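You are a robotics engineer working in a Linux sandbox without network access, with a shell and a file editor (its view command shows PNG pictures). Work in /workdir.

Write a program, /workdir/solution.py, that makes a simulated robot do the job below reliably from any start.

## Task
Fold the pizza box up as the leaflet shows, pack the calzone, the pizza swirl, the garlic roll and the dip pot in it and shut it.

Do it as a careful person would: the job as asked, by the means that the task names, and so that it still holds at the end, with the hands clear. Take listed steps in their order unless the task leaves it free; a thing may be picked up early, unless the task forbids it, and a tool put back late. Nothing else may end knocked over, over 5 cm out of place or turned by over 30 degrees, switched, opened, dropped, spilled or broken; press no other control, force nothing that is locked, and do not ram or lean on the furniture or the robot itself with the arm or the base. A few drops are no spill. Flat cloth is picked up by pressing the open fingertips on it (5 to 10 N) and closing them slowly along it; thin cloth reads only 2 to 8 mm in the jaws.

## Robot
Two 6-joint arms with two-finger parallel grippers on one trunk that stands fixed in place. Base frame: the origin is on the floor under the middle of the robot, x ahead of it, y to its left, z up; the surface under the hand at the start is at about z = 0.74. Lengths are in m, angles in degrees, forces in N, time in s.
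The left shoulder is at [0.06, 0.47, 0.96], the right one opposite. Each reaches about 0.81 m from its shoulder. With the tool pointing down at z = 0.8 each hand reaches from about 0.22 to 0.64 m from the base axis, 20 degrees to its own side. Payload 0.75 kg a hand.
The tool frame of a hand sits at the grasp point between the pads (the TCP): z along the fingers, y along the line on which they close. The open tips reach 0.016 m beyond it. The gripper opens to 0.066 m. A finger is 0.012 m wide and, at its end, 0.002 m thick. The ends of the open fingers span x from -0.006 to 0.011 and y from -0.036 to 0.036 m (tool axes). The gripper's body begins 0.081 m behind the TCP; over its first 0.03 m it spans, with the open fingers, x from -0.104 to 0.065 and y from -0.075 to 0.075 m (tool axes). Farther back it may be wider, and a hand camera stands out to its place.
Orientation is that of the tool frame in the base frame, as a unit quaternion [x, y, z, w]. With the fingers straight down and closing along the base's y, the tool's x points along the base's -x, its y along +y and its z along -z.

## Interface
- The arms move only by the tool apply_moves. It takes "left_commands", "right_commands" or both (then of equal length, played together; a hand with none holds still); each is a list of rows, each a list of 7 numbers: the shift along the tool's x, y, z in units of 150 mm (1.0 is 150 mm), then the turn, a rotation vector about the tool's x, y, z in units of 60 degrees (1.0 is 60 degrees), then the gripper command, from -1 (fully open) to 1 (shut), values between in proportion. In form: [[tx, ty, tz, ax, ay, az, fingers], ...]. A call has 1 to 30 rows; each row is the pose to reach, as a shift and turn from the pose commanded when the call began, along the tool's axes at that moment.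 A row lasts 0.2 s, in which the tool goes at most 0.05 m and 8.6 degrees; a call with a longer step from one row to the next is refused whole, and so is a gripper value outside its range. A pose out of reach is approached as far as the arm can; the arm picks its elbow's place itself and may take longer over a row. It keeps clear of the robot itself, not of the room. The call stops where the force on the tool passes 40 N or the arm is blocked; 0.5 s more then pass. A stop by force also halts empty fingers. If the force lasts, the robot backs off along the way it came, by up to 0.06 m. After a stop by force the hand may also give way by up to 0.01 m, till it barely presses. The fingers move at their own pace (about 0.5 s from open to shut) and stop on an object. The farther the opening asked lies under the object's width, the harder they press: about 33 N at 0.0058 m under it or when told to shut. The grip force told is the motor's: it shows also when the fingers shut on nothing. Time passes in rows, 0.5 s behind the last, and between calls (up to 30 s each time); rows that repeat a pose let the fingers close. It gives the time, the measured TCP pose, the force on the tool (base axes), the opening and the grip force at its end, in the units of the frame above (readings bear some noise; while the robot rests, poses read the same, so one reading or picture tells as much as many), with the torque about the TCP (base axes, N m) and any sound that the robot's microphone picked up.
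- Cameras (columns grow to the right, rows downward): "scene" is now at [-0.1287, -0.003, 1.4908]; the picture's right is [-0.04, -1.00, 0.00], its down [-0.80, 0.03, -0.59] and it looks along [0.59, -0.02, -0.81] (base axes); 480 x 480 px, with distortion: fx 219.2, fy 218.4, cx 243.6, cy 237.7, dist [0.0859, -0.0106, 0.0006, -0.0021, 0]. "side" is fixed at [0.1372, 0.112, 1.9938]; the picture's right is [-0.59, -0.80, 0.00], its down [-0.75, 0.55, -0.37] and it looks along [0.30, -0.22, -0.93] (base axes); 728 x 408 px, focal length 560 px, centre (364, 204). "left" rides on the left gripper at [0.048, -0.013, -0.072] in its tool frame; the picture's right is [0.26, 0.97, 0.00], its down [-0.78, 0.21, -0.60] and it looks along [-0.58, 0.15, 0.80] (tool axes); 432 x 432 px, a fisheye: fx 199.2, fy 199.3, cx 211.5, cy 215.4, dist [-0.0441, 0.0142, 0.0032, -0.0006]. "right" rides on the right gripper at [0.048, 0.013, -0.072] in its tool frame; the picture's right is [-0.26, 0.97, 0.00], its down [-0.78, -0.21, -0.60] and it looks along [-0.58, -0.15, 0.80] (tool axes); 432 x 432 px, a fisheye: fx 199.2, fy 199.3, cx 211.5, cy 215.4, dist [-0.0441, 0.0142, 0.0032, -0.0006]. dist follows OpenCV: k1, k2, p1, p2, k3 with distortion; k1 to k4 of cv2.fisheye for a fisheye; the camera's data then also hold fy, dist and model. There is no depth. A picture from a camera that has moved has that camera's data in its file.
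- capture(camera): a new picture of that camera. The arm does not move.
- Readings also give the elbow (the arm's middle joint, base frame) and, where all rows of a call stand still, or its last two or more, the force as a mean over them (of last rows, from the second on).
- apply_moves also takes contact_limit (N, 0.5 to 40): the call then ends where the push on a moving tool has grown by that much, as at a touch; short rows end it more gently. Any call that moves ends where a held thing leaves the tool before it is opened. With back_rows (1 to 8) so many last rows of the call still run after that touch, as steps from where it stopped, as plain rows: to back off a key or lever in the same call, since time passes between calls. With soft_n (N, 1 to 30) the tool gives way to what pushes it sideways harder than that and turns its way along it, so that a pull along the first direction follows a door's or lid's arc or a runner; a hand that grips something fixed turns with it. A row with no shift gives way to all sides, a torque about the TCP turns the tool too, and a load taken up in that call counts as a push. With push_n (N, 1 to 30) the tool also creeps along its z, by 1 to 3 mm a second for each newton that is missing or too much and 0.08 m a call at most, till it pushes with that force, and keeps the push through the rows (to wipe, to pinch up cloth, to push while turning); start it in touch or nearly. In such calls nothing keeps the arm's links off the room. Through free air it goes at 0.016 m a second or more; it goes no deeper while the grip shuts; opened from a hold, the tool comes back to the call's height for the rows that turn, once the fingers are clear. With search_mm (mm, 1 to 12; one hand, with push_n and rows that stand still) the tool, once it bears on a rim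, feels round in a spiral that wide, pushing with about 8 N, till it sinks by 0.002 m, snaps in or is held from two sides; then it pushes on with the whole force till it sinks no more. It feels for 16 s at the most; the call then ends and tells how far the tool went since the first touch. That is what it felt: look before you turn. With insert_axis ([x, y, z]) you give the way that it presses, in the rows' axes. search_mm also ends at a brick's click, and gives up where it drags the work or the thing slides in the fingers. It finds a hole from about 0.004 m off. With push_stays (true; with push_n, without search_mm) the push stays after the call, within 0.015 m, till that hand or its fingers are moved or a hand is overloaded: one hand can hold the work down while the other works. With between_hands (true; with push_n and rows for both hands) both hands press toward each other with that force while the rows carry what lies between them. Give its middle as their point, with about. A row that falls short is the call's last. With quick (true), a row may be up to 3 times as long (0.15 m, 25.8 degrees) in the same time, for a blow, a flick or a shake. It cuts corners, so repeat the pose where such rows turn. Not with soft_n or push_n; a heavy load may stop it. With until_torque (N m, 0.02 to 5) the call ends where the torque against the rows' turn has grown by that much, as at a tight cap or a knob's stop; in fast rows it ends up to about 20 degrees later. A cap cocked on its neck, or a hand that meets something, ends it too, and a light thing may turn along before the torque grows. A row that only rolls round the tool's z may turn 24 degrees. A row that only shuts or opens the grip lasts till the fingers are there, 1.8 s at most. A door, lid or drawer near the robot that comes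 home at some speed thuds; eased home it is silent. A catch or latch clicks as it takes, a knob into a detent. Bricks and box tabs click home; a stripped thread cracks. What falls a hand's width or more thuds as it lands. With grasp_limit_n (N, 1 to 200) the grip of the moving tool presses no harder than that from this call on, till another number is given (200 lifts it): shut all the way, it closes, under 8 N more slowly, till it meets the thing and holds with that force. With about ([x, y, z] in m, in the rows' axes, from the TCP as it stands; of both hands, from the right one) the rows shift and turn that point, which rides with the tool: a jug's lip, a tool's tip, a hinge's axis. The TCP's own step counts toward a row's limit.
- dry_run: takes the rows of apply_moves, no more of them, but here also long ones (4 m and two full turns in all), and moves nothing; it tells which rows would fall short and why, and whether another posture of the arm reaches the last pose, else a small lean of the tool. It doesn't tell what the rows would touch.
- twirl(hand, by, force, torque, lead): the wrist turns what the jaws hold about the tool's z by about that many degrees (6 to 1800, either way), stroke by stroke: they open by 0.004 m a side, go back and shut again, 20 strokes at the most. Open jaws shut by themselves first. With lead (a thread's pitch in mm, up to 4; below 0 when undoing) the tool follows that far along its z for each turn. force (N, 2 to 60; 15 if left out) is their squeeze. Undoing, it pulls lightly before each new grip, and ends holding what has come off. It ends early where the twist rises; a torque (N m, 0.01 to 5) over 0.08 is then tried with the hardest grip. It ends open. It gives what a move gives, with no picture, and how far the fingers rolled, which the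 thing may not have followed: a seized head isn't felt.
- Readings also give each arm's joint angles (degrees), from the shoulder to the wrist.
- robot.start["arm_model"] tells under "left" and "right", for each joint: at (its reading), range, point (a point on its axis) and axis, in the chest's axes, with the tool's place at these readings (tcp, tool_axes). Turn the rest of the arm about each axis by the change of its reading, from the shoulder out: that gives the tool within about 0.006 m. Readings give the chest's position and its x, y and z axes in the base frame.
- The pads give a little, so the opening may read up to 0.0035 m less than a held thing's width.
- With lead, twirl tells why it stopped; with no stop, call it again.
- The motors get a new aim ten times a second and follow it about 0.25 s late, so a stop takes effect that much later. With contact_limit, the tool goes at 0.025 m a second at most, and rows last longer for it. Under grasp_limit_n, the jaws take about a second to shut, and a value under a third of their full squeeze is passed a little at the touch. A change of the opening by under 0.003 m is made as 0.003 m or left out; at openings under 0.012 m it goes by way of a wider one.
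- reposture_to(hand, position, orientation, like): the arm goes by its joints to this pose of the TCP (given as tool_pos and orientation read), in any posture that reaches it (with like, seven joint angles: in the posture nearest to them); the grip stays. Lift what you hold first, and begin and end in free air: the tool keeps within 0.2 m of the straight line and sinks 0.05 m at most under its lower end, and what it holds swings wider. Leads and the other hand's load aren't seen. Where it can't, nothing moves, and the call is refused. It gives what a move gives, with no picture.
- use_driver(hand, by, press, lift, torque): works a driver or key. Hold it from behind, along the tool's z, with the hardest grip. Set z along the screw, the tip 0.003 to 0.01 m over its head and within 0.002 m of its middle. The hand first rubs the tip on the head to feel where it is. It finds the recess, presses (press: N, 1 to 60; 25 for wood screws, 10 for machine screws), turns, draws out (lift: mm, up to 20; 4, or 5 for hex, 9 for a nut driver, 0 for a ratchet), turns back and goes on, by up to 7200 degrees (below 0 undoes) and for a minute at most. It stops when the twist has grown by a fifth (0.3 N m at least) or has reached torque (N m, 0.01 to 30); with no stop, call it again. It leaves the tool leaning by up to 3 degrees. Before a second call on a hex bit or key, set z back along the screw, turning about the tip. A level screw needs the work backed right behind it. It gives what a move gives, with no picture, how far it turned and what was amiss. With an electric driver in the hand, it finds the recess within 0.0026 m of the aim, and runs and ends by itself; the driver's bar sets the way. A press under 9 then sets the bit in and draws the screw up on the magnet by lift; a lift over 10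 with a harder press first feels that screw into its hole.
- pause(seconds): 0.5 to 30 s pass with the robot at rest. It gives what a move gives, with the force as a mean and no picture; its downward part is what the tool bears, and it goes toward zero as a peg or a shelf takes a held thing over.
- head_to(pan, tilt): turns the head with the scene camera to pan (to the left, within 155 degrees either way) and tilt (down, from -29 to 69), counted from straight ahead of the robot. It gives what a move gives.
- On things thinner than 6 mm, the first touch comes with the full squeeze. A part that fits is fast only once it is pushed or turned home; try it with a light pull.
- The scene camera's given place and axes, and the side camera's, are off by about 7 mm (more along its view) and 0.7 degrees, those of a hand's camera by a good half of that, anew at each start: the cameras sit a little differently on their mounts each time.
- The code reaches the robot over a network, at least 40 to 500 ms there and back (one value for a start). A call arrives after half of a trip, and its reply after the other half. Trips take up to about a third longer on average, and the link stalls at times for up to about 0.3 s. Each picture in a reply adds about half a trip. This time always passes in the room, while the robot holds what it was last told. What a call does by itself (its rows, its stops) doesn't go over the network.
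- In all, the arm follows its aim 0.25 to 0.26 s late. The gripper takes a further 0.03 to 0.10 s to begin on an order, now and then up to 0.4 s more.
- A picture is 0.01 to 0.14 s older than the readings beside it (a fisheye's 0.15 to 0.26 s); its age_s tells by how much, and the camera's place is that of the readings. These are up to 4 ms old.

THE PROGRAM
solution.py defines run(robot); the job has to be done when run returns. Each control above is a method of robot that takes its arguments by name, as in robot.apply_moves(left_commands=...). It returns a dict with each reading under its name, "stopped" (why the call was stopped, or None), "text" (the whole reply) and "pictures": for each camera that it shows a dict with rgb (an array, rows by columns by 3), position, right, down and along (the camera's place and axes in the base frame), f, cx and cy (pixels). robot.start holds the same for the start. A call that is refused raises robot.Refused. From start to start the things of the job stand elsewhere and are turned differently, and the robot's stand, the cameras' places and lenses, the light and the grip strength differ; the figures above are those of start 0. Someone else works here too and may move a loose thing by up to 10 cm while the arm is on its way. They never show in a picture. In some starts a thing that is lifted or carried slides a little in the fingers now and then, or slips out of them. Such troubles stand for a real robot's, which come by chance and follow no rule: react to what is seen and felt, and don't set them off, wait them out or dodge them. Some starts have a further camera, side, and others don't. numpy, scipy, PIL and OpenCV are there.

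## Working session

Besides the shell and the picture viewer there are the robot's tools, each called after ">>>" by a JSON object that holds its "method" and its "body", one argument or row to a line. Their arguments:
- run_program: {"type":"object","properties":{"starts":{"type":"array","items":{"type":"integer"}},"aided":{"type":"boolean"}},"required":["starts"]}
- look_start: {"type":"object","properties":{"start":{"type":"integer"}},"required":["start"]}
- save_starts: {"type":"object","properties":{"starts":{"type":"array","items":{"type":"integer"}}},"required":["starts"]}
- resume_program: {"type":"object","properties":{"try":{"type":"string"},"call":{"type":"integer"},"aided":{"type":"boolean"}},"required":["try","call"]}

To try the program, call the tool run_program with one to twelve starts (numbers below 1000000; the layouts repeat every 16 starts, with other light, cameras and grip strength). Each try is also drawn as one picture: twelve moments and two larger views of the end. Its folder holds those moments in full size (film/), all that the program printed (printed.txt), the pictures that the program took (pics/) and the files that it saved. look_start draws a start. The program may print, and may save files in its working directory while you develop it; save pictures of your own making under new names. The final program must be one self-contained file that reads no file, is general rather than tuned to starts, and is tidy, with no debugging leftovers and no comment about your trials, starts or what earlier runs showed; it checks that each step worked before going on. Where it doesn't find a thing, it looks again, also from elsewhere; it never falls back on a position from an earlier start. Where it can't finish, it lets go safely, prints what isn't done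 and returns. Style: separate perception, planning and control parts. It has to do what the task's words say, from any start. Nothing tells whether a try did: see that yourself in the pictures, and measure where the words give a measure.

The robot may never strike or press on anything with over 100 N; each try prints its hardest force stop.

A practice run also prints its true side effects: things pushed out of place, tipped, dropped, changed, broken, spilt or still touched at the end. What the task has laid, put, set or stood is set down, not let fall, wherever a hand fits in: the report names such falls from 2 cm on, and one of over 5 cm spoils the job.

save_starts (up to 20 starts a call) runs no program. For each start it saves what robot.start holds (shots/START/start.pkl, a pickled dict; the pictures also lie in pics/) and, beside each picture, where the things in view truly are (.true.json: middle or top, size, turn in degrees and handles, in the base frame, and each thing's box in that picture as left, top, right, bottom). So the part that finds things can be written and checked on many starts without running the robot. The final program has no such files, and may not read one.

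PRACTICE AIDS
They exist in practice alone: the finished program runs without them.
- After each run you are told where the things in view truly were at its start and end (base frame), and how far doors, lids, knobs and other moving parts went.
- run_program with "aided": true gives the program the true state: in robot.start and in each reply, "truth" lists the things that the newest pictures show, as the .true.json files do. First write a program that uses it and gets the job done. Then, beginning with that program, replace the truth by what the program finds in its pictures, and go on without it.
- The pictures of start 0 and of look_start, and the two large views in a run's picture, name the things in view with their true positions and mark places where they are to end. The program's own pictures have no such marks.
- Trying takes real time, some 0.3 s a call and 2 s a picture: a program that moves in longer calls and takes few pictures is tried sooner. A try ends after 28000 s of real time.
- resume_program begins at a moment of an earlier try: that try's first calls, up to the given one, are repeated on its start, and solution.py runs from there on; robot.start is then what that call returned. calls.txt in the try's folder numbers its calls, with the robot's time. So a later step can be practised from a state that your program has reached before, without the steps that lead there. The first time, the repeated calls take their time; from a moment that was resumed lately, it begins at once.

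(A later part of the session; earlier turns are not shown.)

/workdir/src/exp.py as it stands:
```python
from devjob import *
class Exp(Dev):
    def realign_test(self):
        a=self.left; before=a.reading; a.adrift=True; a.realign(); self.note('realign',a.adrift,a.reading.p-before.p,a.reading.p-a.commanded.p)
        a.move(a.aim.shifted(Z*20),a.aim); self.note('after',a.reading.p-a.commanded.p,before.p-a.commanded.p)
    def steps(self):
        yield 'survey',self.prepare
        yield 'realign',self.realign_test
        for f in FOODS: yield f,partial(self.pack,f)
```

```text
truly, at the end (base frame, m): pizza box middle [0.285, -0.153, 0.741], turned 173.0 degrees; calzone middle [0.286, 0.106, 0.762], turned -91.0 degrees; pizza box inside top [0.285, -0.154, 0.743], turned 173.0 degrees; pizza swirl middle [0.365, 0.097, 0.76], turned -57.0 degrees; garlic roll middle [0.444, 0.087, 0.762], turned -97.0 degrees; dip pot middle [0.522, 0.078, 0.762], turned -87.0 degrees; pizza box front wall middle [0.299, -0.033, 0.742], turned to 0.2 degrees (shut 90.0, open 0.0); pizza box wall top middle [0.303, -0.006, 0.742], turned to 0.4 degrees (shut 90.0, open 0.0); pizza box inner wall middle [0.306, 0.021, 0.742], turned to 0.3 degrees (shut 90.0, open 0.0); pizza box right front ear middle [0.185, -0.017, 0.742], turned to 0.2 degrees (shut 90.0, open 0.0); pizza box left front ear middle [0.414, -0.045, 0.742], turned to 0.0 degrees (shut 90.0, open 0.0); pizza box right side middle [0.17, -0.139, 0.742], turned to 0.3 degrees (shut 90.0, open 0.0); pizza box left side middle [0.4, -0.166, 0.742], turned to 0.3 degrees (shut 90.0, open 0.0); pizza box back wall middle [0.271, -0.273, 0.741], turned to 0.0 degrees (shut 90.0, open 0.0); cooling board middle [0.405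, 0.093, 0.745], turned -97.0 degrees; pizza box right back ear middle [0.156, -0.258, 0.742], turned to 0.2 degrees (shut 90.0, open 0.0)
truly, parts that move: pizza box inner wall turns from 90 (shut) to 0 (open) degrees: 0 at the start, 0 to 0.3 on the way, 0.3 at the end; pizza box wall top turns from 90 (shut) to 0 (open) degrees: -0 at the start, -0 to 0.4 on the way, 0.4 at the end; pizza box front wall turns from 90 (shut) to 0 (open) degrees: -0 at the start, -0 to 0.7 on the way, 0.2 at the end; pizza box right front ear turns from 90 (shut) to 0 (open) degrees: -0 at the start, -0 to 0.2 on the way, 0.2 at the end; pizza box left front ear turns from 90 (shut) to 0 (open) degrees: -0 at the start, -0 to -0 on the way, 0 at the end; pizza box left side turns from 90 (shut) to 0 (open) degrees: 0 at the start, 0 to 0.3 on the way, 0.3 at the end; pizza box back wall turns from 90 (shut) to 0 (open) degrees: -0 at the start, -0 to 0.1 on the way, 0 at the end; pizza box right side turns from 90 (shut) to 0 (open) degrees: 0 at the start, 0 to 0.3 on the way, 0.3 at the end
FAIL calzone 141 the box does not stay where it is needed ['pack:532', 'approach:151']
141 t260 state  |  box 286 -155 741 yaw -7 tilt 0
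FAIL calzone 210 the box does not stay where it is needed ['pack:532', 'approach:151']
210 t403 state  |  box 285 -153 741 yaw -7 tilt 0
210 t403 END calzone  |  box 285 -153 741 yaw -7 tilt 0
wall 243

start 42: the program ran to its end; ended at 496 s after 283 calls; force stops 0; side effects: bakes board was pushed out of place; dip pot is still touched; calzone was dropped, not set down; calzone was let fall 5 cm into its place; picture: runs/065_start42/film.png
truly, at the start (base frame, m): pizza box middle [0.366, -0.258, 0.741], turned -176.0 degrees; calzone middle [0.264, 0.057, 0.762], turned -87.0 degrees; pizza box inside top [0.366, -0.259, 0.743], turned -176.0 degrees; pizza swirl middle [0.344, 0.053, 0.76], turned -53.0 degrees; garlic roll middle [0.424, 0.05, 0.762], turned -93.0 degrees; dip pot middle [0.501, 0.046, 0.762], turned -83.0 degrees; pizza box leaflet middle [0.614, -0.323, 0.873], turned -85.0 degrees; pizza box back wall middle [0.374, -0.378, 0.741], turned to -0.0 degrees (shut 90.0, open 0.0); pizza box left back ear middle [0.489, -0.37, 0.741], turned to 0.0 degrees (shut 90.0, open 0.0); pizza box left side middle [0.482, -0.25, 0.741], turned to 0.0 degrees (shut 90.0, open 0.0); pizza box lid middle [0.381, -0.493, 0.741], turned to 0.0 degrees (shut 90.0, open 0.0); pizza box left lid wing middle [0.487, -0.49, 0.741], turned to 0.0 degrees (shut 90.0, open 0.0); pizza box right back ear middle [0.258, -0.385, 0.741], turned to 0.0 degrees (shut 90.0, open 0.0); cooling board middle [0.384, 0.052, 0.745], turned -93.0 degrees; pizza box right side middle [0.251, -0.265, 0.741], turned to 0.0 degrees (shut 90.0, open 0.0); pizza box right lid wing middle [0.276, -0.503, 0.741], turned to 0.0 degrees (shut 90.0, open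 0.0)
truly, at the end (base frame, m): pizza box middle [0.318, -0.15, 0.741], turned -179.0 degrees; calzone middle [0.353, -0.117, 0.755], turned -82.0 degrees; pizza box inside top [0.318, -0.152, 0.743], turned -179.0 degrees; pizza swirl middle [0.284, -0.116, 0.753], turned -77.0 degrees; garlic roll middle [0.286, -0.187, 0.755], turned -107.0 degrees; dip pot middle [0.449, 0.151, 0.822], turned 180.0 degrees; cooling board middle [0.379, 0.109, 0.745], turned -91.0 degrees; folded class t-shirt middle [0.371, 0.259, 0.779], turned -82.0 degrees; folded class t-shirt middle [0.362, 0.31, 0.771], turned -82.0 degrees; folded class t-shirt middle [0.351, 0.295, 0.75], turned -85.0 degrees; pizza box inner wall middle [0.314, 0.025, 0.742], turned to 0.6 degrees (shut 90.0, open 0.0); pizza box left front ear middle [0.431, -0.025, 0.742], turned to 0.0 degrees (shut 90.0, open 0.0); pizza box wall top middle [0.315, -0.002, 0.742], turned to 0.5 degrees (shut 90.0, open 0.0); pizza box front wall middle [0.316, -0.029, 0.741], turned to -0.0 degrees (shut 90.0, open 0.0); pizza box lid flap middle [0.326, -0.497, 0.742], turned to 0.0 degrees (shut 90.0, open 0.0); pizza box lid middle [0.323, -0.386, 0.741], turned to -0.0 degrees (shut 90.0, open 0.0)
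truly, parts that move: pizza box back wall turns from 90 (shut) to 0 (open) degrees: -0 at the start, -0 to 0.1 on the way, 0 at the end; pizza box left back ear turns from 90 (shut) to 0 (open) degrees: 0 at the start, 0 to 0.6 on the way, 0.6 at the end; pizza box left side turns from 90 (shut) to 0 (open) degrees: 0 at the start, 0 to 0.3 on the way, 0.3 at the end; pizza box lid turns from 90 (shut) to 0 (open) degrees: 0 at the start, -0.1 to 0 on the way, -0 at the end; pizza box left lid wing turns from 90 (shut) to 0 (open) degrees: 0 at the start, 0 to 0.2 on the way, 0.2 at the end; pizza box right back ear turns from 90 (shut) to 0 (open) degrees: 0 at the start, 0 to 0.3 on the way, 0.3 at the end; pizza box right side turns from 90 (shut) to 0 (open) degrees: 0 at the start, 0 to 0.2 on the way, 0.2 at the end; pizza box right lid wing turns from 90 (shut) to 0 (open) degrees: 0 at the start, 0 to 0 on the way, 0 at the end
STOP 157 stopped in row 4 (left hand): the held thing left the tool; the commanded pose is now the measured one
LOST calzone 160
FAIL calzone 180 the left arm cannot reach [ 355. -124.  774.] ['pack:537', 'carry_food:26', 'carry_food:523']
180 t340 state  |  box 318 -149 741 yaw 1 tilt 0
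FAIL dip pot 261 the left arm has no clear way to [ 351. -199.  833.] ['pack:537', 'carry_food:26', 'carry_food:521']
261 t458 state  |  box 318 -149 741 yaw 1 tilt 0
FAIL dip pot 283 the left arm has no clear way to [ 351. -199.  833.] ['pack:537', 'carry_food:26', 'carry_food:521']
283 t496 state  |  box 318 -150 741 yaw 1 tilt 0
283 t496 END dip pot  |  box 318 -150 741 yaw 1 tilt 0
wall 334

start 45: the program ran to its end; ended at 318 s after 177 calls; force stops 0; side effects: calzone was dropped, not set down; calzone was let fall 6 cm into its place; picture: runs/065_start45/film.png
truly, at the start (base frame, m): pizza box middle [0.322, -0.173, 0.741], turned 175.0 degrees; calzone middle [0.228, 0.151, 0.762], turned -81.0 degrees; pizza box inside top [0.322, -0.175, 0.743], turned 175.0 degrees; pizza swirl middle [0.307, 0.155, 0.76], turned -47.0 degrees; garlic roll middle [0.387, 0.16, 0.762], turned -87.0 degrees; dip pot middle [0.465, 0.165, 0.762], turned -77.0 degrees; cooling board middle [0.347, 0.158, 0.745], turned -87.0 degrees; folded class t-shirt middle [0.376, 0.373, 0.791], turned -90.0 degrees; folded class t-shirt middle [0.378, 0.38, 0.771], turned -89.0 degrees; pizza box front wall middle [0.333, -0.053, 0.741], turned to -0.0 degrees (shut 90.0, open 0.0); pizza box wall top middle [0.336, -0.025, 0.741], turned to -0.0 degrees (shut 90.0, open 0.0); folded class t-shirt middle [0.366, 0.374, 0.75], turned -91.0 degrees; pizza box left side middle [0.437, -0.184, 0.741], turned to 0.0 degrees (shut 90.0, open 0.0); pizza box inner wall middle [0.338, 0.001, 0.741], turned to 0.0 degrees (shut 90.0, open 0.0); pizza box right side middle [0.207, -0.162, 0.741], turned to 0.0 degrees (shut 90.0, open 0.0); pizza box left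 front ear middle [0.448, -0.062, 0.741], turned to -0.0 degrees (shut 90.0, open 0.0)
truly, at the end (base frame, m): pizza box middle [0.312, -0.113, 0.741], turned 176.0 degrees; calzone middle [0.213, 0.15, 0.762], turned -84.0 degrees; pizza box inside top [0.312, -0.115, 0.743], turned 176.0 degrees; pizza swirl middle [0.307, 0.155, 0.76], turned -47.0 degrees; garlic roll middle [0.387, 0.16, 0.762], turned -87.0 degrees; dip pot middle [0.465, 0.165, 0.762], turned -77.0 degrees; cooling board middle [0.347, 0.158, 0.745], turned -87.0 degrees; pizza box right front ear middle [0.205, 0.017, 0.742], turned to -0.0 degrees (shut 90.0, open 0.0); pizza box inner wall middle [0.324, 0.062, 0.742], turned to 0.0 degrees (shut 90.0, open 0.0); pizza box wall top middle [0.322, 0.035, 0.742], turned to 0.0 degrees (shut 90.0, open 0.0); pizza box front wall middle [0.321, 0.008, 0.742], turned to 0.0 degrees (shut 90.0, open 0.0); folded class t-shirt middle [0.376, 0.373, 0.791], turned -90.0 degrees; folded class t-shirt middle [0.366, 0.374, 0.75], turned -91.0 degrees; pizza box right side middle [0.197, -0.105, 0.742], turned to 0.3 degrees (shut 90.0, open 0.0); pizza box left front ear middle [0.436, 0.001, 0.742], turned to 0.2 degrees (shut 90.0, open 0.0); folded class t-shirt middle [0.378, 0.38, 0.771], turned -89.0 degrees
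truly, parts that move: pizza box front wall turns from 90 (shut) to 0 (open) degrees: -0 at the start, -0 to 0.1 on the way, 0 at the end; pizza box wall top turns from 90 (shut) to 0 (open) degrees: -0 at the start, -0 to -0 on the way, 0 at the end; pizza box left side turns from 90 (shut) to 0 (open) degrees: 0 at the start, 0 to 0.2 on the way, 0.2 at the end; pizza box inner wall turns from 90 (shut) to 0 (open) degrees: 0 at the start, 0 to 0 on the way, 0 at the end; pizza box right side turns from 90 (shut) to 0 (open) degrees: 0 at the start, 0 to 0.3 on the way, 0.3 at the end; pizza box left front ear turns from 90 (shut) to 0 (open) degrees: -0 at the start, -0 to 0.2 on the way, 0.2 at the end; pizza box right front ear turns from 90 (shut) to 0 (open) degrees: -0 at the start, -0 to -0 on the way, -0 at the end; pizza box lid flap turns from 90 (shut) to 0 (open) degrees: 0 at the start, 0 to 0 on the way, 0 at the end
FAIL calzone 116 the left arm has no clear way to [354. -91. 841.] ['pack:537', 'carry_food:26', 'carry_food:521']
116 t220 state  |  box 312 -113 741 yaw -4 tilt 0
STOP 138 stopped in row 3 (left hand): the held thing left the tool; the commanded pose is now the measured one
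LOST calzone 141
  TEXT 156 left hand out of reach, approached as far as the arm can: row 3 (row 3: the arm would meet the robot's body; s
  TEXT 157 left hand out of reach, approached as far as the arm can: row 1 (row 1: the arm would meet the robot's body; s
  TEXT 158 left hand out of reach, approached as far as the arm can: row 1 (row 1: the arm would meet the robot's body; s
LOST calzone 161
  TEXT 177 left hand out of reach, approached as far as the arm can: row 2 (row 2: the arm would meet the robot's body; s
FAIL calzone 177 the left arm fell short ['pack:537', 'carry_food:26', 'carry_food:515']
177 t318 state  |  box 312 -113 741 yaw -4 tilt 0
177 t318 END calzone  |  box 312 -113 741 yaw -4 tilt 0
wall 205

start 46: the program ran to its end; ended at 465 s after 211 calls; force stops 0; side effects: none; picture: runs/065_start46/film.png
truly, at the start (base frame, m): pizza box middle [0.445, -0.104, 0.741], turned 144.0 degrees; calzone middle [0.39, 0.231, 0.762], turned -84.0 degrees; pizza box inside top [0.444, -0.105, 0.743], turned 144.0 degrees; pizza swirl middle [0.47, 0.231, 0.76], turned -50.0 degrees; garlic roll middle [0.55, 0.231, 0.762], turned -90.0 degrees; dip pot middle [0.628, 0.231, 0.762], turned -80.0 degrees; pizza box right side middle [0.351, -0.037, 0.741], turned to 0.0 degrees (shut 90.0, open 0.0); pizza box right back ear middle [0.282, -0.134, 0.741], turned to 0.0 degrees (shut 90.0, open 0.0); folded class t-shirt middle [0.526, 0.423, 0.791], turned -90.0 degrees; pizza box back wall middle [0.375, -0.202, 0.741], turned to -0.0 degrees (shut 90.0, open 0.0); cooling board middle [0.51, 0.231, 0.745], turned -90.0 degrees; pizza box right front ear middle [0.423, 0.063, 0.741], turned to -0.0 degrees (shut 90.0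, open 0.0); folded class t-shirt middle [0.528, 0.43, 0.771], turned -89.0 degrees; pizza box front wall middle [0.516, -0.006, 0.741], turned to -0.0 degrees (shut 90.0, open 0.0); folded class t-shirt middle [0.516, 0.424, 0.75], turned -91.0 degrees; pizza box wall top middle [0.532, 0.016, 0.741], turned to -0.0 degrees (shut 90.0, open 0.0)
truly, at the end (base frame, m): pizza box middle [0.396, -0.035, 0.741], turned 145.0 degrees; calzone middle [0.39, 0.233, 0.762], turned -84.0 degrees; pizza box inside top [0.395, -0.036, 0.743], turned 145.0 degrees; pizza swirl middle [0.47, 0.233, 0.76], turned -50.0 degrees; garlic roll middle [0.55, 0.232, 0.762], turned -90.0 degrees; dip pot middle [0.628, 0.231, 0.762], turned -80.0 degrees; pizza box front wall middle [0.466, 0.063, 0.742], turned to 0.2 degrees (shut 90.0, open 0.0); pizza box wall top middle [0.482, 0.086, 0.742], turned to 0.2 degrees (shut 90.0, open 0.0); pizza box inner wall middle [0.498, 0.108, 0.742], turned to 0.1 degrees (shut 90.0, open 0.0); pizza box right front ear middle [0.373, 0.132, 0.742], turned to 0.0 degrees (shut 90.0, open 0.0); pizza box right side middle [0.302, 0.032, 0.742], turned to 0.5 degrees (shut 90.0, open 0.0); pizza box left front ear middle [0.561, -0.002, 0.742], turned to -0.0 degrees (shut 90.0, open 0.0); pizza box left side middle [0.491, -0.102, 0.742], turned to 0.3 degrees (shut 90.0, open 0.0); pizza box back wall middle [0.326, -0.133, 0.742], turned to 0.1 degrees (shut 90.0, open 0.0); cooling board middle [0.51, 0.232, 0.745], turned -90.0 degrees; pizza box right back ear middle [0.233, -0.066, 0.742], turned to 0.5 degrees (shut 90.0, open 0.0)
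truly, parts that move: pizza box right side turns from 90 (shut) to 0 (open) degrees: 0 at the start, 0 to 0.5 on the way, 0.5 at the end; pizza box right back ear turns from 90 (shut) to 0 (open) degrees: 0 at the start, 0 to 0.5 on the way, 0.5 at the end; pizza box back wall turns from 90 (shut) to 0 (open) degrees: -0 at the start, -0 to 0.3 on the way, 0.1 at the end; pizza box right front ear turns from 90 (shut) to 0 (open) degrees: -0 at the start, -0 to -0 on the way, 0 at the end; pizza box front wall turns from 90 (shut) to 0 (open) degrees: -0 at the start, -0 to 0.2 on the way, 0.2 at the end; pizza box wall top turns from 90 (shut) to 0 (open) degrees: -0 at the start, -0 to 0.2 on the way, 0.2 at the end; pizza box right lid wing turns from 90 (shut) to 0 (open) degrees: 0 at the start, 0 to 0 on the way, -0 at the end; pizza box left side turns from 90 (shut) to 0 (open) degrees: 0 at the start, 0 to 0.3 on the way, 0.3 at the end
FAIL calzone 139 the box does not stay where it is needed ['pack:532', 'approach:151']
139 t295 state  |  box 399 -36 742 yaw -35 tilt 0
FAIL calzone 211 the box does not stay where it is needed ['pack:532', 'approach:151']
211 t464 state  |  box 396 -35 741 yaw -35 tilt 0
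211 t464 END calzone  |  box 396 -35 741 yaw -35 tilt 0
wall 263

start 47: the program ran to its end; ended at 491 s after 210 calls; force stops 0; side effects: none; picture: runs/065_start47/film.png
truly, at the start (base frame, m): pizza box middle [0.323, -0.243, 0.741], turned -180.0 degrees; calzone middle [0.253, 0.069, 0.762], turned -89.0 degrees; pizza box inside top [0.323, -0.244, 0.743], turned -180.0 degrees; pizza swirl middle [0.333, 0.062, 0.76], turned -55.0 degrees; garlic roll middle [0.412, 0.056, 0.762], turned -95.0 degrees; dip pot middle [0.49, 0.05, 0.762], turned -85.0 degrees; pizza box left side middle [0.438, -0.242, 0.741], turned to 0.0 degrees (shut 90.0, open 0.0); pizza box front wall middle [0.322, -0.122, 0.741], turned to -0.0 degrees (shut 90.0, open 0.0); cooling board middle [0.372, 0.059, 0.745], turned -95.0 degrees; pizza box left front ear middle [0.438, -0.12, 0.741], turned to -0.0 degrees (shut 90.0, open 0.0); pizza box wall top middle [0.322, -0.095, 0.741], turned to -0.0 degrees (shut 90.0, open 0.0); pizza box inner wall middle [0.322, -0.068, 0.741], turned to 0.0 degrees (shut 90.0, open 0.0); folded class t-shirt middle [0.376, 0.273, 0.791], turned -90.0 degrees; pizza box right side middle [0.207, -0.243, 0.741], turned to 0.0 degrees (shut 90.0, open 0.0); pizza box back wall middle [0.323, -0.364, 0.741], turned to -0.0 degrees (shut 90.0, open 0.0); pizza box right front ear middle [0.207, -0.121, 0.741], turned to -0.0 degrees (shut 90.0, open 0.0)
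truly, at the end (base frame, m): pizza box middle [0.272, -0.166, 0.741], turned 180.0 degrees; calzone middle [0.253, 0.103, 0.762], turned -92.0 degrees; pizza box inside top [0.272, -0.168, 0.743], turned 180.0 degrees; pizza swirl middle [0.332, 0.091, 0.76], turned -58.0 degrees; garlic roll middle [0.41, 0.08, 0.762], turned -99.0 degrees; dip pot middle [0.488, 0.068, 0.762], turned -89.0 degrees; pizza box front wall middle [0.273, -0.046, 0.742], turned to 0.3 degrees (shut 90.0, open 0.0); pizza box wall top middle [0.273, -0.018, 0.742], turned to 0.5 degrees (shut 90.0, open 0.0); pizza box inner wall middle [0.274, 0.009, 0.742], turned to 0.5 degrees (shut 90.0, open 0.0); pizza box right front ear middle [0.158, -0.043, 0.742], turned to 0.2 degrees (shut 90.0, open 0.0); pizza box left front ear middle [0.389, -0.045, 0.742], turned to -0.0 degrees (shut 90.0, open 0.0); pizza box right side middle [0.157, -0.166, 0.742], turned to 0.2 degrees (shut 90.0, open 0.0); pizza box left side middle [0.388, -0.167, 0.742], turned to 0.2 degrees (shut 90.0, open 0.0); pizza box back wall middle [0.271, -0.287, 0.742], turned to 0.0 degrees (shut 90.0, open 0.0); cooling board middle [0.371, 0.087, 0.745], turned -99.0 degrees; pizza box right back ear middle [0.156, -0.286, 0.742], turned to 0.3 degrees (shut 90.0, open 0.0)
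truly, parts that move: pizza box left side turns from 90 (shut) to 0 (open) degrees: 0 at the start, 0 to 0.2 on the way, 0.2 at the end; pizza box front wall turns from 90 (shut) to 0 (open) degrees: -0 at the start, -0 to 0.7 on the way, 0.3 at the end; pizza box left front ear turns from 90 (shut) to 0 (open) degrees: -0 at the start, -0 to -0 on the way, -0 at the end; pizza box wall top turns from 90 (shut) to 0 (open) degrees: -0 at the start, -0 to 0.7 on the way, 0.5 at the end; pizza box inner wall turns from 90 (shut) to 0 (open) degrees: 0 at the start, 0 to 0.6 on the way, 0.5 at the end; pizza box right side turns from 90 (shut) to 0 (open) degrees: 0 at the start, 0 to 0.2 on the way, 0.2 at the end; pizza box back wall turns from 90 (shut) to 0 (open) degrees: -0 at the start, -0 to 0.1 on the way, 0 at the end; pizza box right front ear turns from 90 (shut) to 0 (open) degrees: -0 at the start, -0 to 0.2 on the way, 0.2 at the end
FAIL calzone 140 the box does not stay where it is needed ['pack:532', 'approach:151']
140 t321 state  |  box 273 -168 741 yaw 0 tilt 0
FAIL calzone 210 the box does not stay where it is needed ['pack:532', 'approach:151']
210 t490 state  |  box 272 -166 741 yaw 0 tilt 0
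210 t490 END calzone  |  box 272 -166 741 yaw 0 tilt 0
wall 305
```

```bash
cd /workdir; grep "realign\|after" runs/065_start3[23]/detail.txt; for r in 42 45; do python dev/log.py 065_start$r $([ $r = 42 ] && echo "150 162" || echo "130 142") X | cut -c1-80; grep foods runs/065_start$r/detail.txt | cut -c1-130 | head -8; done; grep -h "w[0-9]*/[1-9]" <(for r in 33 38; do python dev/log.py 065_start$r 140 300 X; done) | cut -c1-60 | head -24
```

```text
runs/065_start32/detail.txt:70 t136 realign False [-3.8  2.6 -0.9] [-1.7  0.2 -3. ]
runs/065_start32/detail.txt:71 t137 after [-0.9  0.4 -1.4] [-0.5 -2.6  2. ]
runs/065_start32/detail.txt:71 t137 done realign
runs/065_start33/detail.txt:70 t130 realign False [-4.5  2.7 -0.1] [ 0.4  0.9 -3.4]
runs/065_start33/detail.txt:71 t131 after [ 0.  -1.   0.8] [ 2.2 -1.8  0.8]
runs/065_start33/detail.txt:71 t131 done realign
151 l4 253,130,56 F-3,5,4 w66/0 c3,-8,6 box=318,-148,741,y1,t0 
152 l2 253,126,60 F0,1,-6 w66/0 c5,-9,13 
153 l4 251,109,28 F-3,7,5 w66/0 c3,-5,5 box=318,-149,741,y1,t0 
154 l2 250,108,30 F1,-4,-4 w66/0 c5,-3,10 
155 l2 252,111,29 F-1,-1,-2 w66/0 c5,-3,9 
156 l10 252,111,30 F1,-2,-1 w43/2 c5,-3,8 
157 l6 255,114,80 F1,2,-1 w14/0 c0,0,0 STOP
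158 l3 256,112,102 F-1,1,-6 w0/3 c4,-2,8 
159 l5 257,112,103 F-0,-2,-5 w50/0 c3,-2,8 
160 l7 259,119,182 F-1,-0,-5 w50/0 c2,-3,8 
161 l11 320,-69,152 F-8,17,-2 w66/0 c-2,-1,2 
162 pause0.5 
143 t280 foods
147 t285 foods cal [260. 111. 750.] piz [340. 110. 750.] gar [419. 108. 750.] dip [497. 106. 750.]
150 t290 foods cal [260. 111. 750.] piz [340. 110. 750.]
165 t314 foods
168 t318 foods cal [258. 112. 750.] piz [340. 110. 750.] gar [419. 108. 750.] dip [497. 106. 750.]
171 t322 foods cal [258. 112. 750.] piz [340. 110. 750.]
188 t356 foods cal [ 354. -115.  743.]
193 t360 foods cal [ 354. -115.  743.]
131 l4 235,161,72 F2,0,4 w66/0 c-2,-2,1 box=312,-113,741,y-4,t0 
132 l2 233,161,70 F8,-4,-4 w66/0 c0,-4,9 
133 l2 233,162,71 F-1,0,-7 w66/0 c7,-6,11 
134 l4 223,148,40 F-2,4,3 w66/0 c3,-5,3 
135 l2 223,149,40 F-1,0,1 w66/0 c6,-3,5 
136 l2 223,149,40 F-2,1,-1 w66/0 c6,-3,5 
137 l10 224,150,40 F-3,3,1 w40/2 c5,-4,5 
138 l6 223,152,79 F-2,1,1 w16/0 c0,0,0 STOP
139 l4 227,148,115 F-1,0,-6 w0/21 c3,-2,6 
140 l5 227,147,116 F1,-2,-5 w50/0 c2,-1,5 
141 l7 224,151,194 F0,-0,-6 w50/0 c2,-2,7 
142 l9 315,-41,155 F-7,14,-2 w66/0 c0,-4,0 
101 t196 foods
105 t201 foods cal [228. 151. 750.] piz [307. 155. 750.] gar [387. 160. 750.] dip [465. 165. 750.]
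108 t206 foods cal [228. 151. 750.] piz [307. 155. 750.]
124 t235 foods
127 t239 foods cal [220. 151. 750.] piz [307. 155. 750.] gar [387. 160. 750.] dip [465. 165. 750.]
130 t243 foods cal [220. 151. 750.] piz [307. 155. 750.]
146 t270 foods
149 t274 foods cal [213. 150. 750.] piz [307. 155. 750.] gar [387. 160. 750.] dip [465. 165. 750.]
186 l10 312,127,32 F4,-4,-2 w40/5 c6,-4,12 
187 l6 313,127,100 F-1,0,-8 w40/6 c8,-6,17 
188 l12 354,-104,92 F-11,21,0 w40/5 c1,-8,15 
189 l5 355,-108,36 F0,-0,3 w40/4 c-1,-4,10 
190 l2 356,-108,35 F8,-13,-4 w40/5 c3,-6,30 
191 l2 356,-107,38 F14,-24,-6 w40/5 c4,-7,31 
192 l3 354,-106,25 F-12,19,6 w40/5 c2,-3,7 box=313,-137,741,
193 l2 356,-108,25 F13,-23,-6 w40/5 c5,-7,28 
194 l2 356,-108,25 F-0,-2,-7 w40/6 c7,-9,33 
215 l10 396,134,31 F-3,3,1 w42/6 c8,-3,9 
216 l6 392,137,99 F-1,0,-7 w42/5 c9,-7,21 
217 l7 280,-94,93 F-7,15,0 w42/5 c2,-8,14 
218 l5 283,-97,36 F1,-1,3 w42/5 c0,-3,9 
219 l2 283,-94,36 F6,-14,-6 w42/5 c6,-6,26 
220 l2 283,-95,37 F-4,10,-2 w42/5 c6,-8,21 
221 l3 284,-97,29 F-4,5,3 w42/5 c5,-4,9 
222 l2 284,-95,26 F-6,12,4 w42/5 c5,-3,8 
223 l2 285,-96,26 F-3,6,3 w42/6 c6,-2,8 
245 l10 475,138,34 F4,-2,-1 w43/2 c3,-4,11 
246 l6 473,140,99 F-1,1,-7 w43/2 c7,-6,25 
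247 l9 279,-162,87 F-7,18,2 w43/3 c5,-7,19 
248 l5 281,-164,36 F-4,10,3 w43/2 c4,-7,13 
249 l2 286,-163,34 F-8,18,4 w43/2 c6,-7,16 
250 l2 287,-163,33 F8,-18,-5 w43/2 c6,-7,31 
```

```bash
cd /workdir; wc -l src/*.py; cat solution.py; ls dev; ls runs | tail -15
```

```text
    13 src/aided.py
   111 src/box.py
    79 src/calib.py
   236 src/control.py
    62 src/devjob.py
     9 src/exp.py
    78 src/food.py
   140 src/geometry.py
    39 src/harness.py
   586 src/job.py
   538 src/plans.py
   112 src/room.py
   297 src/vision.py
  2300 total
import sys; sys.path.insert(0,'/workdir/src')
from exp import *
def run(robot): drive(robot,cls=Exp)
__pycache__
camlib.py
data.py
evalfood.py
evaltrack.py
flatfit.py
kin.py
lagdata.py
lev.py
lib.py
lib0.py
log.py
model.py
mont.py
showtrack.py
061_start29
061_start30
062_start19
063_start19
064_start0
065_start32
065_start33
065_start34
065_start37
065_start38
065_start40
065_start42
065_start45
065_start46
065_start47
```

```bash
cd /workdir; cat src/geometry.py src/box.py
```

```text
import math
import re
from contextlib import suppress
from dataclasses import dataclass, field, replace
from functools import partial
from itertools import product

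import cv2
import numpy as np
from scipy.ndimage import maximum_filter
from scipy.spatial import cKDTree
from scipy.spatial.transform import Rotation

# ---------------------------------------------------------------------------
# Geometry. Lengths are in millimetres, angles in degrees, forces in newtons.
# ---------------------------------------------------------------------------

X, Y, Z = np.eye(3)
TABLE = 740.0


class Failure(Exception):
    """A step that could not be completed."""


def sin(angle):
    return math.sin(math.radians(angle))


def cos(angle):
    return math.cos(math.radians(angle))


def atan2(y, x):
    return math.degrees(math.atan2(y, x))


def norm(vector):
    return float(np.linalg.norm(vector))


def unit(vector):
    return np.asarray(vector, float) / norm(vector)


def turn(vector):
    """Rotation matrix of a rotation vector."""
    angle = math.sqrt(vector[0] ** 2 + vector[1] ** 2 + vector[2] ** 2)
    if angle < 1e-12:
        return np.eye(3)
    x, y, z = vector[0] / angle, vector[1] / angle, vector[2] / angle
    cross = np.array([[0, -z, y], [z, 0, -x], [-y, x, 0]])
    return np.eye(3) + sin(angle) * cross + (1 - cos(angle)) * cross @ cross


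def turn_vector(matrix):
    return Rotation.from_matrix(matrix).as_rotvec(degrees=True)


class Frame:
    """A rigid placement: axes as the columns of R, origin p."""

    def __init__(self, R=None, p=None):
        self.R = np.eye(3) if R is None else np.asarray(R, float)
        self.p = np.zeros(3) if p is None else np.asarray(p, float)

    def __matmul__(self, other):
        return Frame(self.R @ other.R, self.R @ other.p + self.p)

    def __call__(self, points):
        return np.asarray(points, float) @ self.R.T + self.p

    def inverse(self):
        return Frame(self.R.T, -self.R.T @ self.p)

    def shifted(self, shift):
        return Frame(self.R, self.p + shift)

    @property
    def yaw(self):
        return atan2(self.R[1, 0], self.R[0, 0])

    @staticmethod
    def about(point, vector):
        R = turn(vector)
        return Frame(R, point - R @ point)


UPPER_ARM, FOREARM, WRIST = 306.0, 300.0, 200.0


def link_slopes(away):
    """The slopes in radians of the upper arm and the forearm, for wrists at these offsets from the shoulder."""
    distance = np.linalg.norm(away, axis=-1)
    return [np.arcsin(away[..., 2] / distance)
            + sign * np.arccos(np.clip((distance ** 2 + own ** 2 - other ** 2) / (2 * own * distance), -1, 1))
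            for sign, own, other in ((1, UPPER_ARM, FOREARM), (-1, FOREARM, UPPER_ARM))]


class Kinematics:
    """Forward and inverse kinematics of one arm."""

    JOINTS = [0, 1, 3, 4, 5, 6]

    def __init__(self, model, chest):
        self.at = np.array(model["at"])[self.JOINTS]
        self.limits = np.array(model["range"])[self.JOINTS]
        self.points = chest(1000 * np.array(model["point"])[self.JOINTS])
        self.axes = np.array([unit(a) for a in np.array(model["axis"])[self.JOINTS]]) @ chest.R.T
        axes = Rotation.from_matrix(np.array(model["tool_axes"]).T).as_matrix()
        self.tool = chest @ Frame(axes, 1000 * np.array(model["tcp"]))

    def chain(self, q):
        """The tool's frame, and each joint's place and axis."""
        frame, points, axes = Frame(), [], []
        for point, axis, angle in zip(self.points, self.axes, q - self.at):
            points.append(frame(point))
            axes.append(frame.R @ axis)
            frame = frame @ Frame.about(point, axis * angle)
        return frame @ self.tool, np.array(points), np.array(axes)

    def forward(self, q):
        return self.chain(q)[0]

    def jacobian(self, q):
        """The tool's frame and its change per radian of each joint (metres, radians)."""
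        tool, points, axes = self.chain(q)
        return tool, np.vstack([np.cross(axes, (tool.p - points) / 1000).T, axes.T])

    def inverse(self, goal, q):
        """Joint angles near q for this tool frame, and whether they reach it."""
        for _ in range(40):
            tool, J = self.jacobian(q)
            error = np.r_[(goal.p - tool.p) / 1000, np.radians(turn_vector(goal.R @ tool.R.T))]
            if norm(error) < 2e-6:
                break
            step = np.linalg.solve(J.T @ J + 1e-6 * np.eye(6), J.T @ error)
            step *= min(1, 0.3 / np.abs(step).max())
            q = np.clip(q + np.degrees(step), *self.limits.T)
        return q, norm(error) < 5e-4
from geometry import *

# ---------------------------------------------------------------------------
# The box. Its frame has its origin on the table under the middle of the base,
# x towards the far side wall and y towards the front wall.
# ---------------------------------------------------------------------------

CARD = 3.0
CURL = ("wall top", "inner wall")


def mirrored(outline):
    return [(-x, y) for x, y in outline][::-1]


def symmetric(half):
    return half + mirrored(half)


@dataclass
class Panel:
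    """A panel of the flat blank: where it hinges, which way and how far it extends, its outline."""

    parent: str | None
    hinge: tuple
    outward: tuple
    length: float
    outline: list


def blank_panels():
    side = [(91.5, -93), (139.6, -93), (139.6, 93), (91.5, 93)]
    front_ear = [(94.3, 93), (138.2, 93), (138.2, 133), (128, 152), (94.3, 152)]
    back_ear = [(94.3, -147), (128, -147), (138.2, -129), (138.2, -93), (94.3, -93)]
    wing = [(86.2, -321), (126, -306), (126, -193), (120, -178), (112, -166), (103, -156.5), (94, -151), (86.2, -149)]
    inner = [(87.5, 151.3), (87, 198.5), (67, 198.5), (66, 201.2), (35, 201.2), (34, 198.5)]
    panels = {
        "base": Panel(None, (0, 0), (1, 0), 0, symmetric([(91.5, -96.5), (91.5, 96.5)])),
        "front wall": Panel("base", (0, 96.5), (0, 1), 48.2, symmetric([(92.5, 96.5), (92.5, 144.7)])),
        "wall top": Panel("front wall", (0, 144.7), (0, 1), 6.6, symmetric([(89, 144.7), (89, 151.3)])),
        "inner wall": Panel("wall top", (0, 151.3), (0, 1), 47.2, symmetric(inner)),
        "back wall": Panel("base", (0, -96.5), (0, -1), 47.5, symmetric([(91.5, -144), (91.5, -96.5)])),
        "lid": Panel("back wall", (0, -144), (0, -1), 184, symmetric([(86.2, -328), (86.2, -144)])),
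        "flap": Panel("lid", (0, -328), (0, -1), 39, symmetric([(69, -367), (81, -328)])),
    }
    for end, s, shape in (("far", 1, list), ("near", -1, mirrored)):
        panels[f"{end} side"] = Panel("base", (s * 91.5, 0), (s, 0), 48.1, shape(side))
        panels[f"{end} front ear"] = Panel(f"{end} side", (s * 116, 93), (0, 1), 59, shape(front_ear))
        panels[f"{end} back ear"] = Panel(f"{end} side", (s * 116, -93), (0, -1), 54, shape(back_ear))
        panels[f"{end} wing"] = Panel("lid", (s * 86.2, -250), (s, 0), 39.8, shape(wing))
    return panels


PANELS = blank_panels()


@dataclass
class Box:
    """Where the box is and how far each crease is folded; `unsure` holds the span of each angle that has to be seen again."""

    frame: Frame
    angles: dict = field(default_factory=lambda: {name: 0.0 for name in PANELS if name != "base"})
    unsure: dict = field(default_factory=dict)

    def placements(self):
        """For each panel, the frame that carries points of the flat blank to their present places."""
        frames = {"base": self.frame}
        for name, panel in PANELS.items():
            if panel.parent:
                axis = np.array([panel.outward[1], -panel.outward[0], 0.0])
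                frames[name] = frames[panel.parent] @ Frame.about(np.array([*panel.hinge, CARD / 2]), axis * self.angles[name])
        return frames

    def crease(self, name):
        """Frame in the middle of a crease: x along the unfolded panel, z off its parent's inner face."""
        panel = PANELS[name]
        outward = np.array([*panel.outward, 0.0])
        local = Frame(np.c_[outward, np.cross(Z, outward), Z], [*panel.hinge, CARD / 2])
        return self.placements()[panel.parent] @ local

    def folded(self, **angles):
        """The box with these angles known; the curl is that of the wall top and the inner wall alike."""
        angles = {name.replace("_", " "): angle for name, angle in angles.items()}
        angles |= dict.fromkeys(CURL, angles.pop("curl")) if "curl" in angles else {}
        settled = set(angles) | ({"curl"} if CURL[0] in angles else set())
        return Box(self.frame, self.angles | angles, {name: span for name, span in self.unsure.items() if name not in settled})

    def loosened(self, spans):
        return replace(self, unsure=self.unsure | spans)

    def angle(self, name):
        return np.mean([self.angles[part] for part in CURL]) if name == "curl" else self.angles[name]

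    def known(self):
        """The panels that hang on no unsure crease."""
        names = ["base"]
        for name, panel in PANELS.items():
            if panel.parent in names and ("curl" if name in CURL else name) not in self.unsure:
                names.append(name)
        return names

    @property
    def yaw(self):
        return self.frame.yaw

    @property
    def place(self):
        return np.array([*self.frame.p[:2], self.yaw])

    def at(self, place):
        return replace(self, frame=Frame(turn(Z * place[2]), [*place[:2], TABLE]))
```

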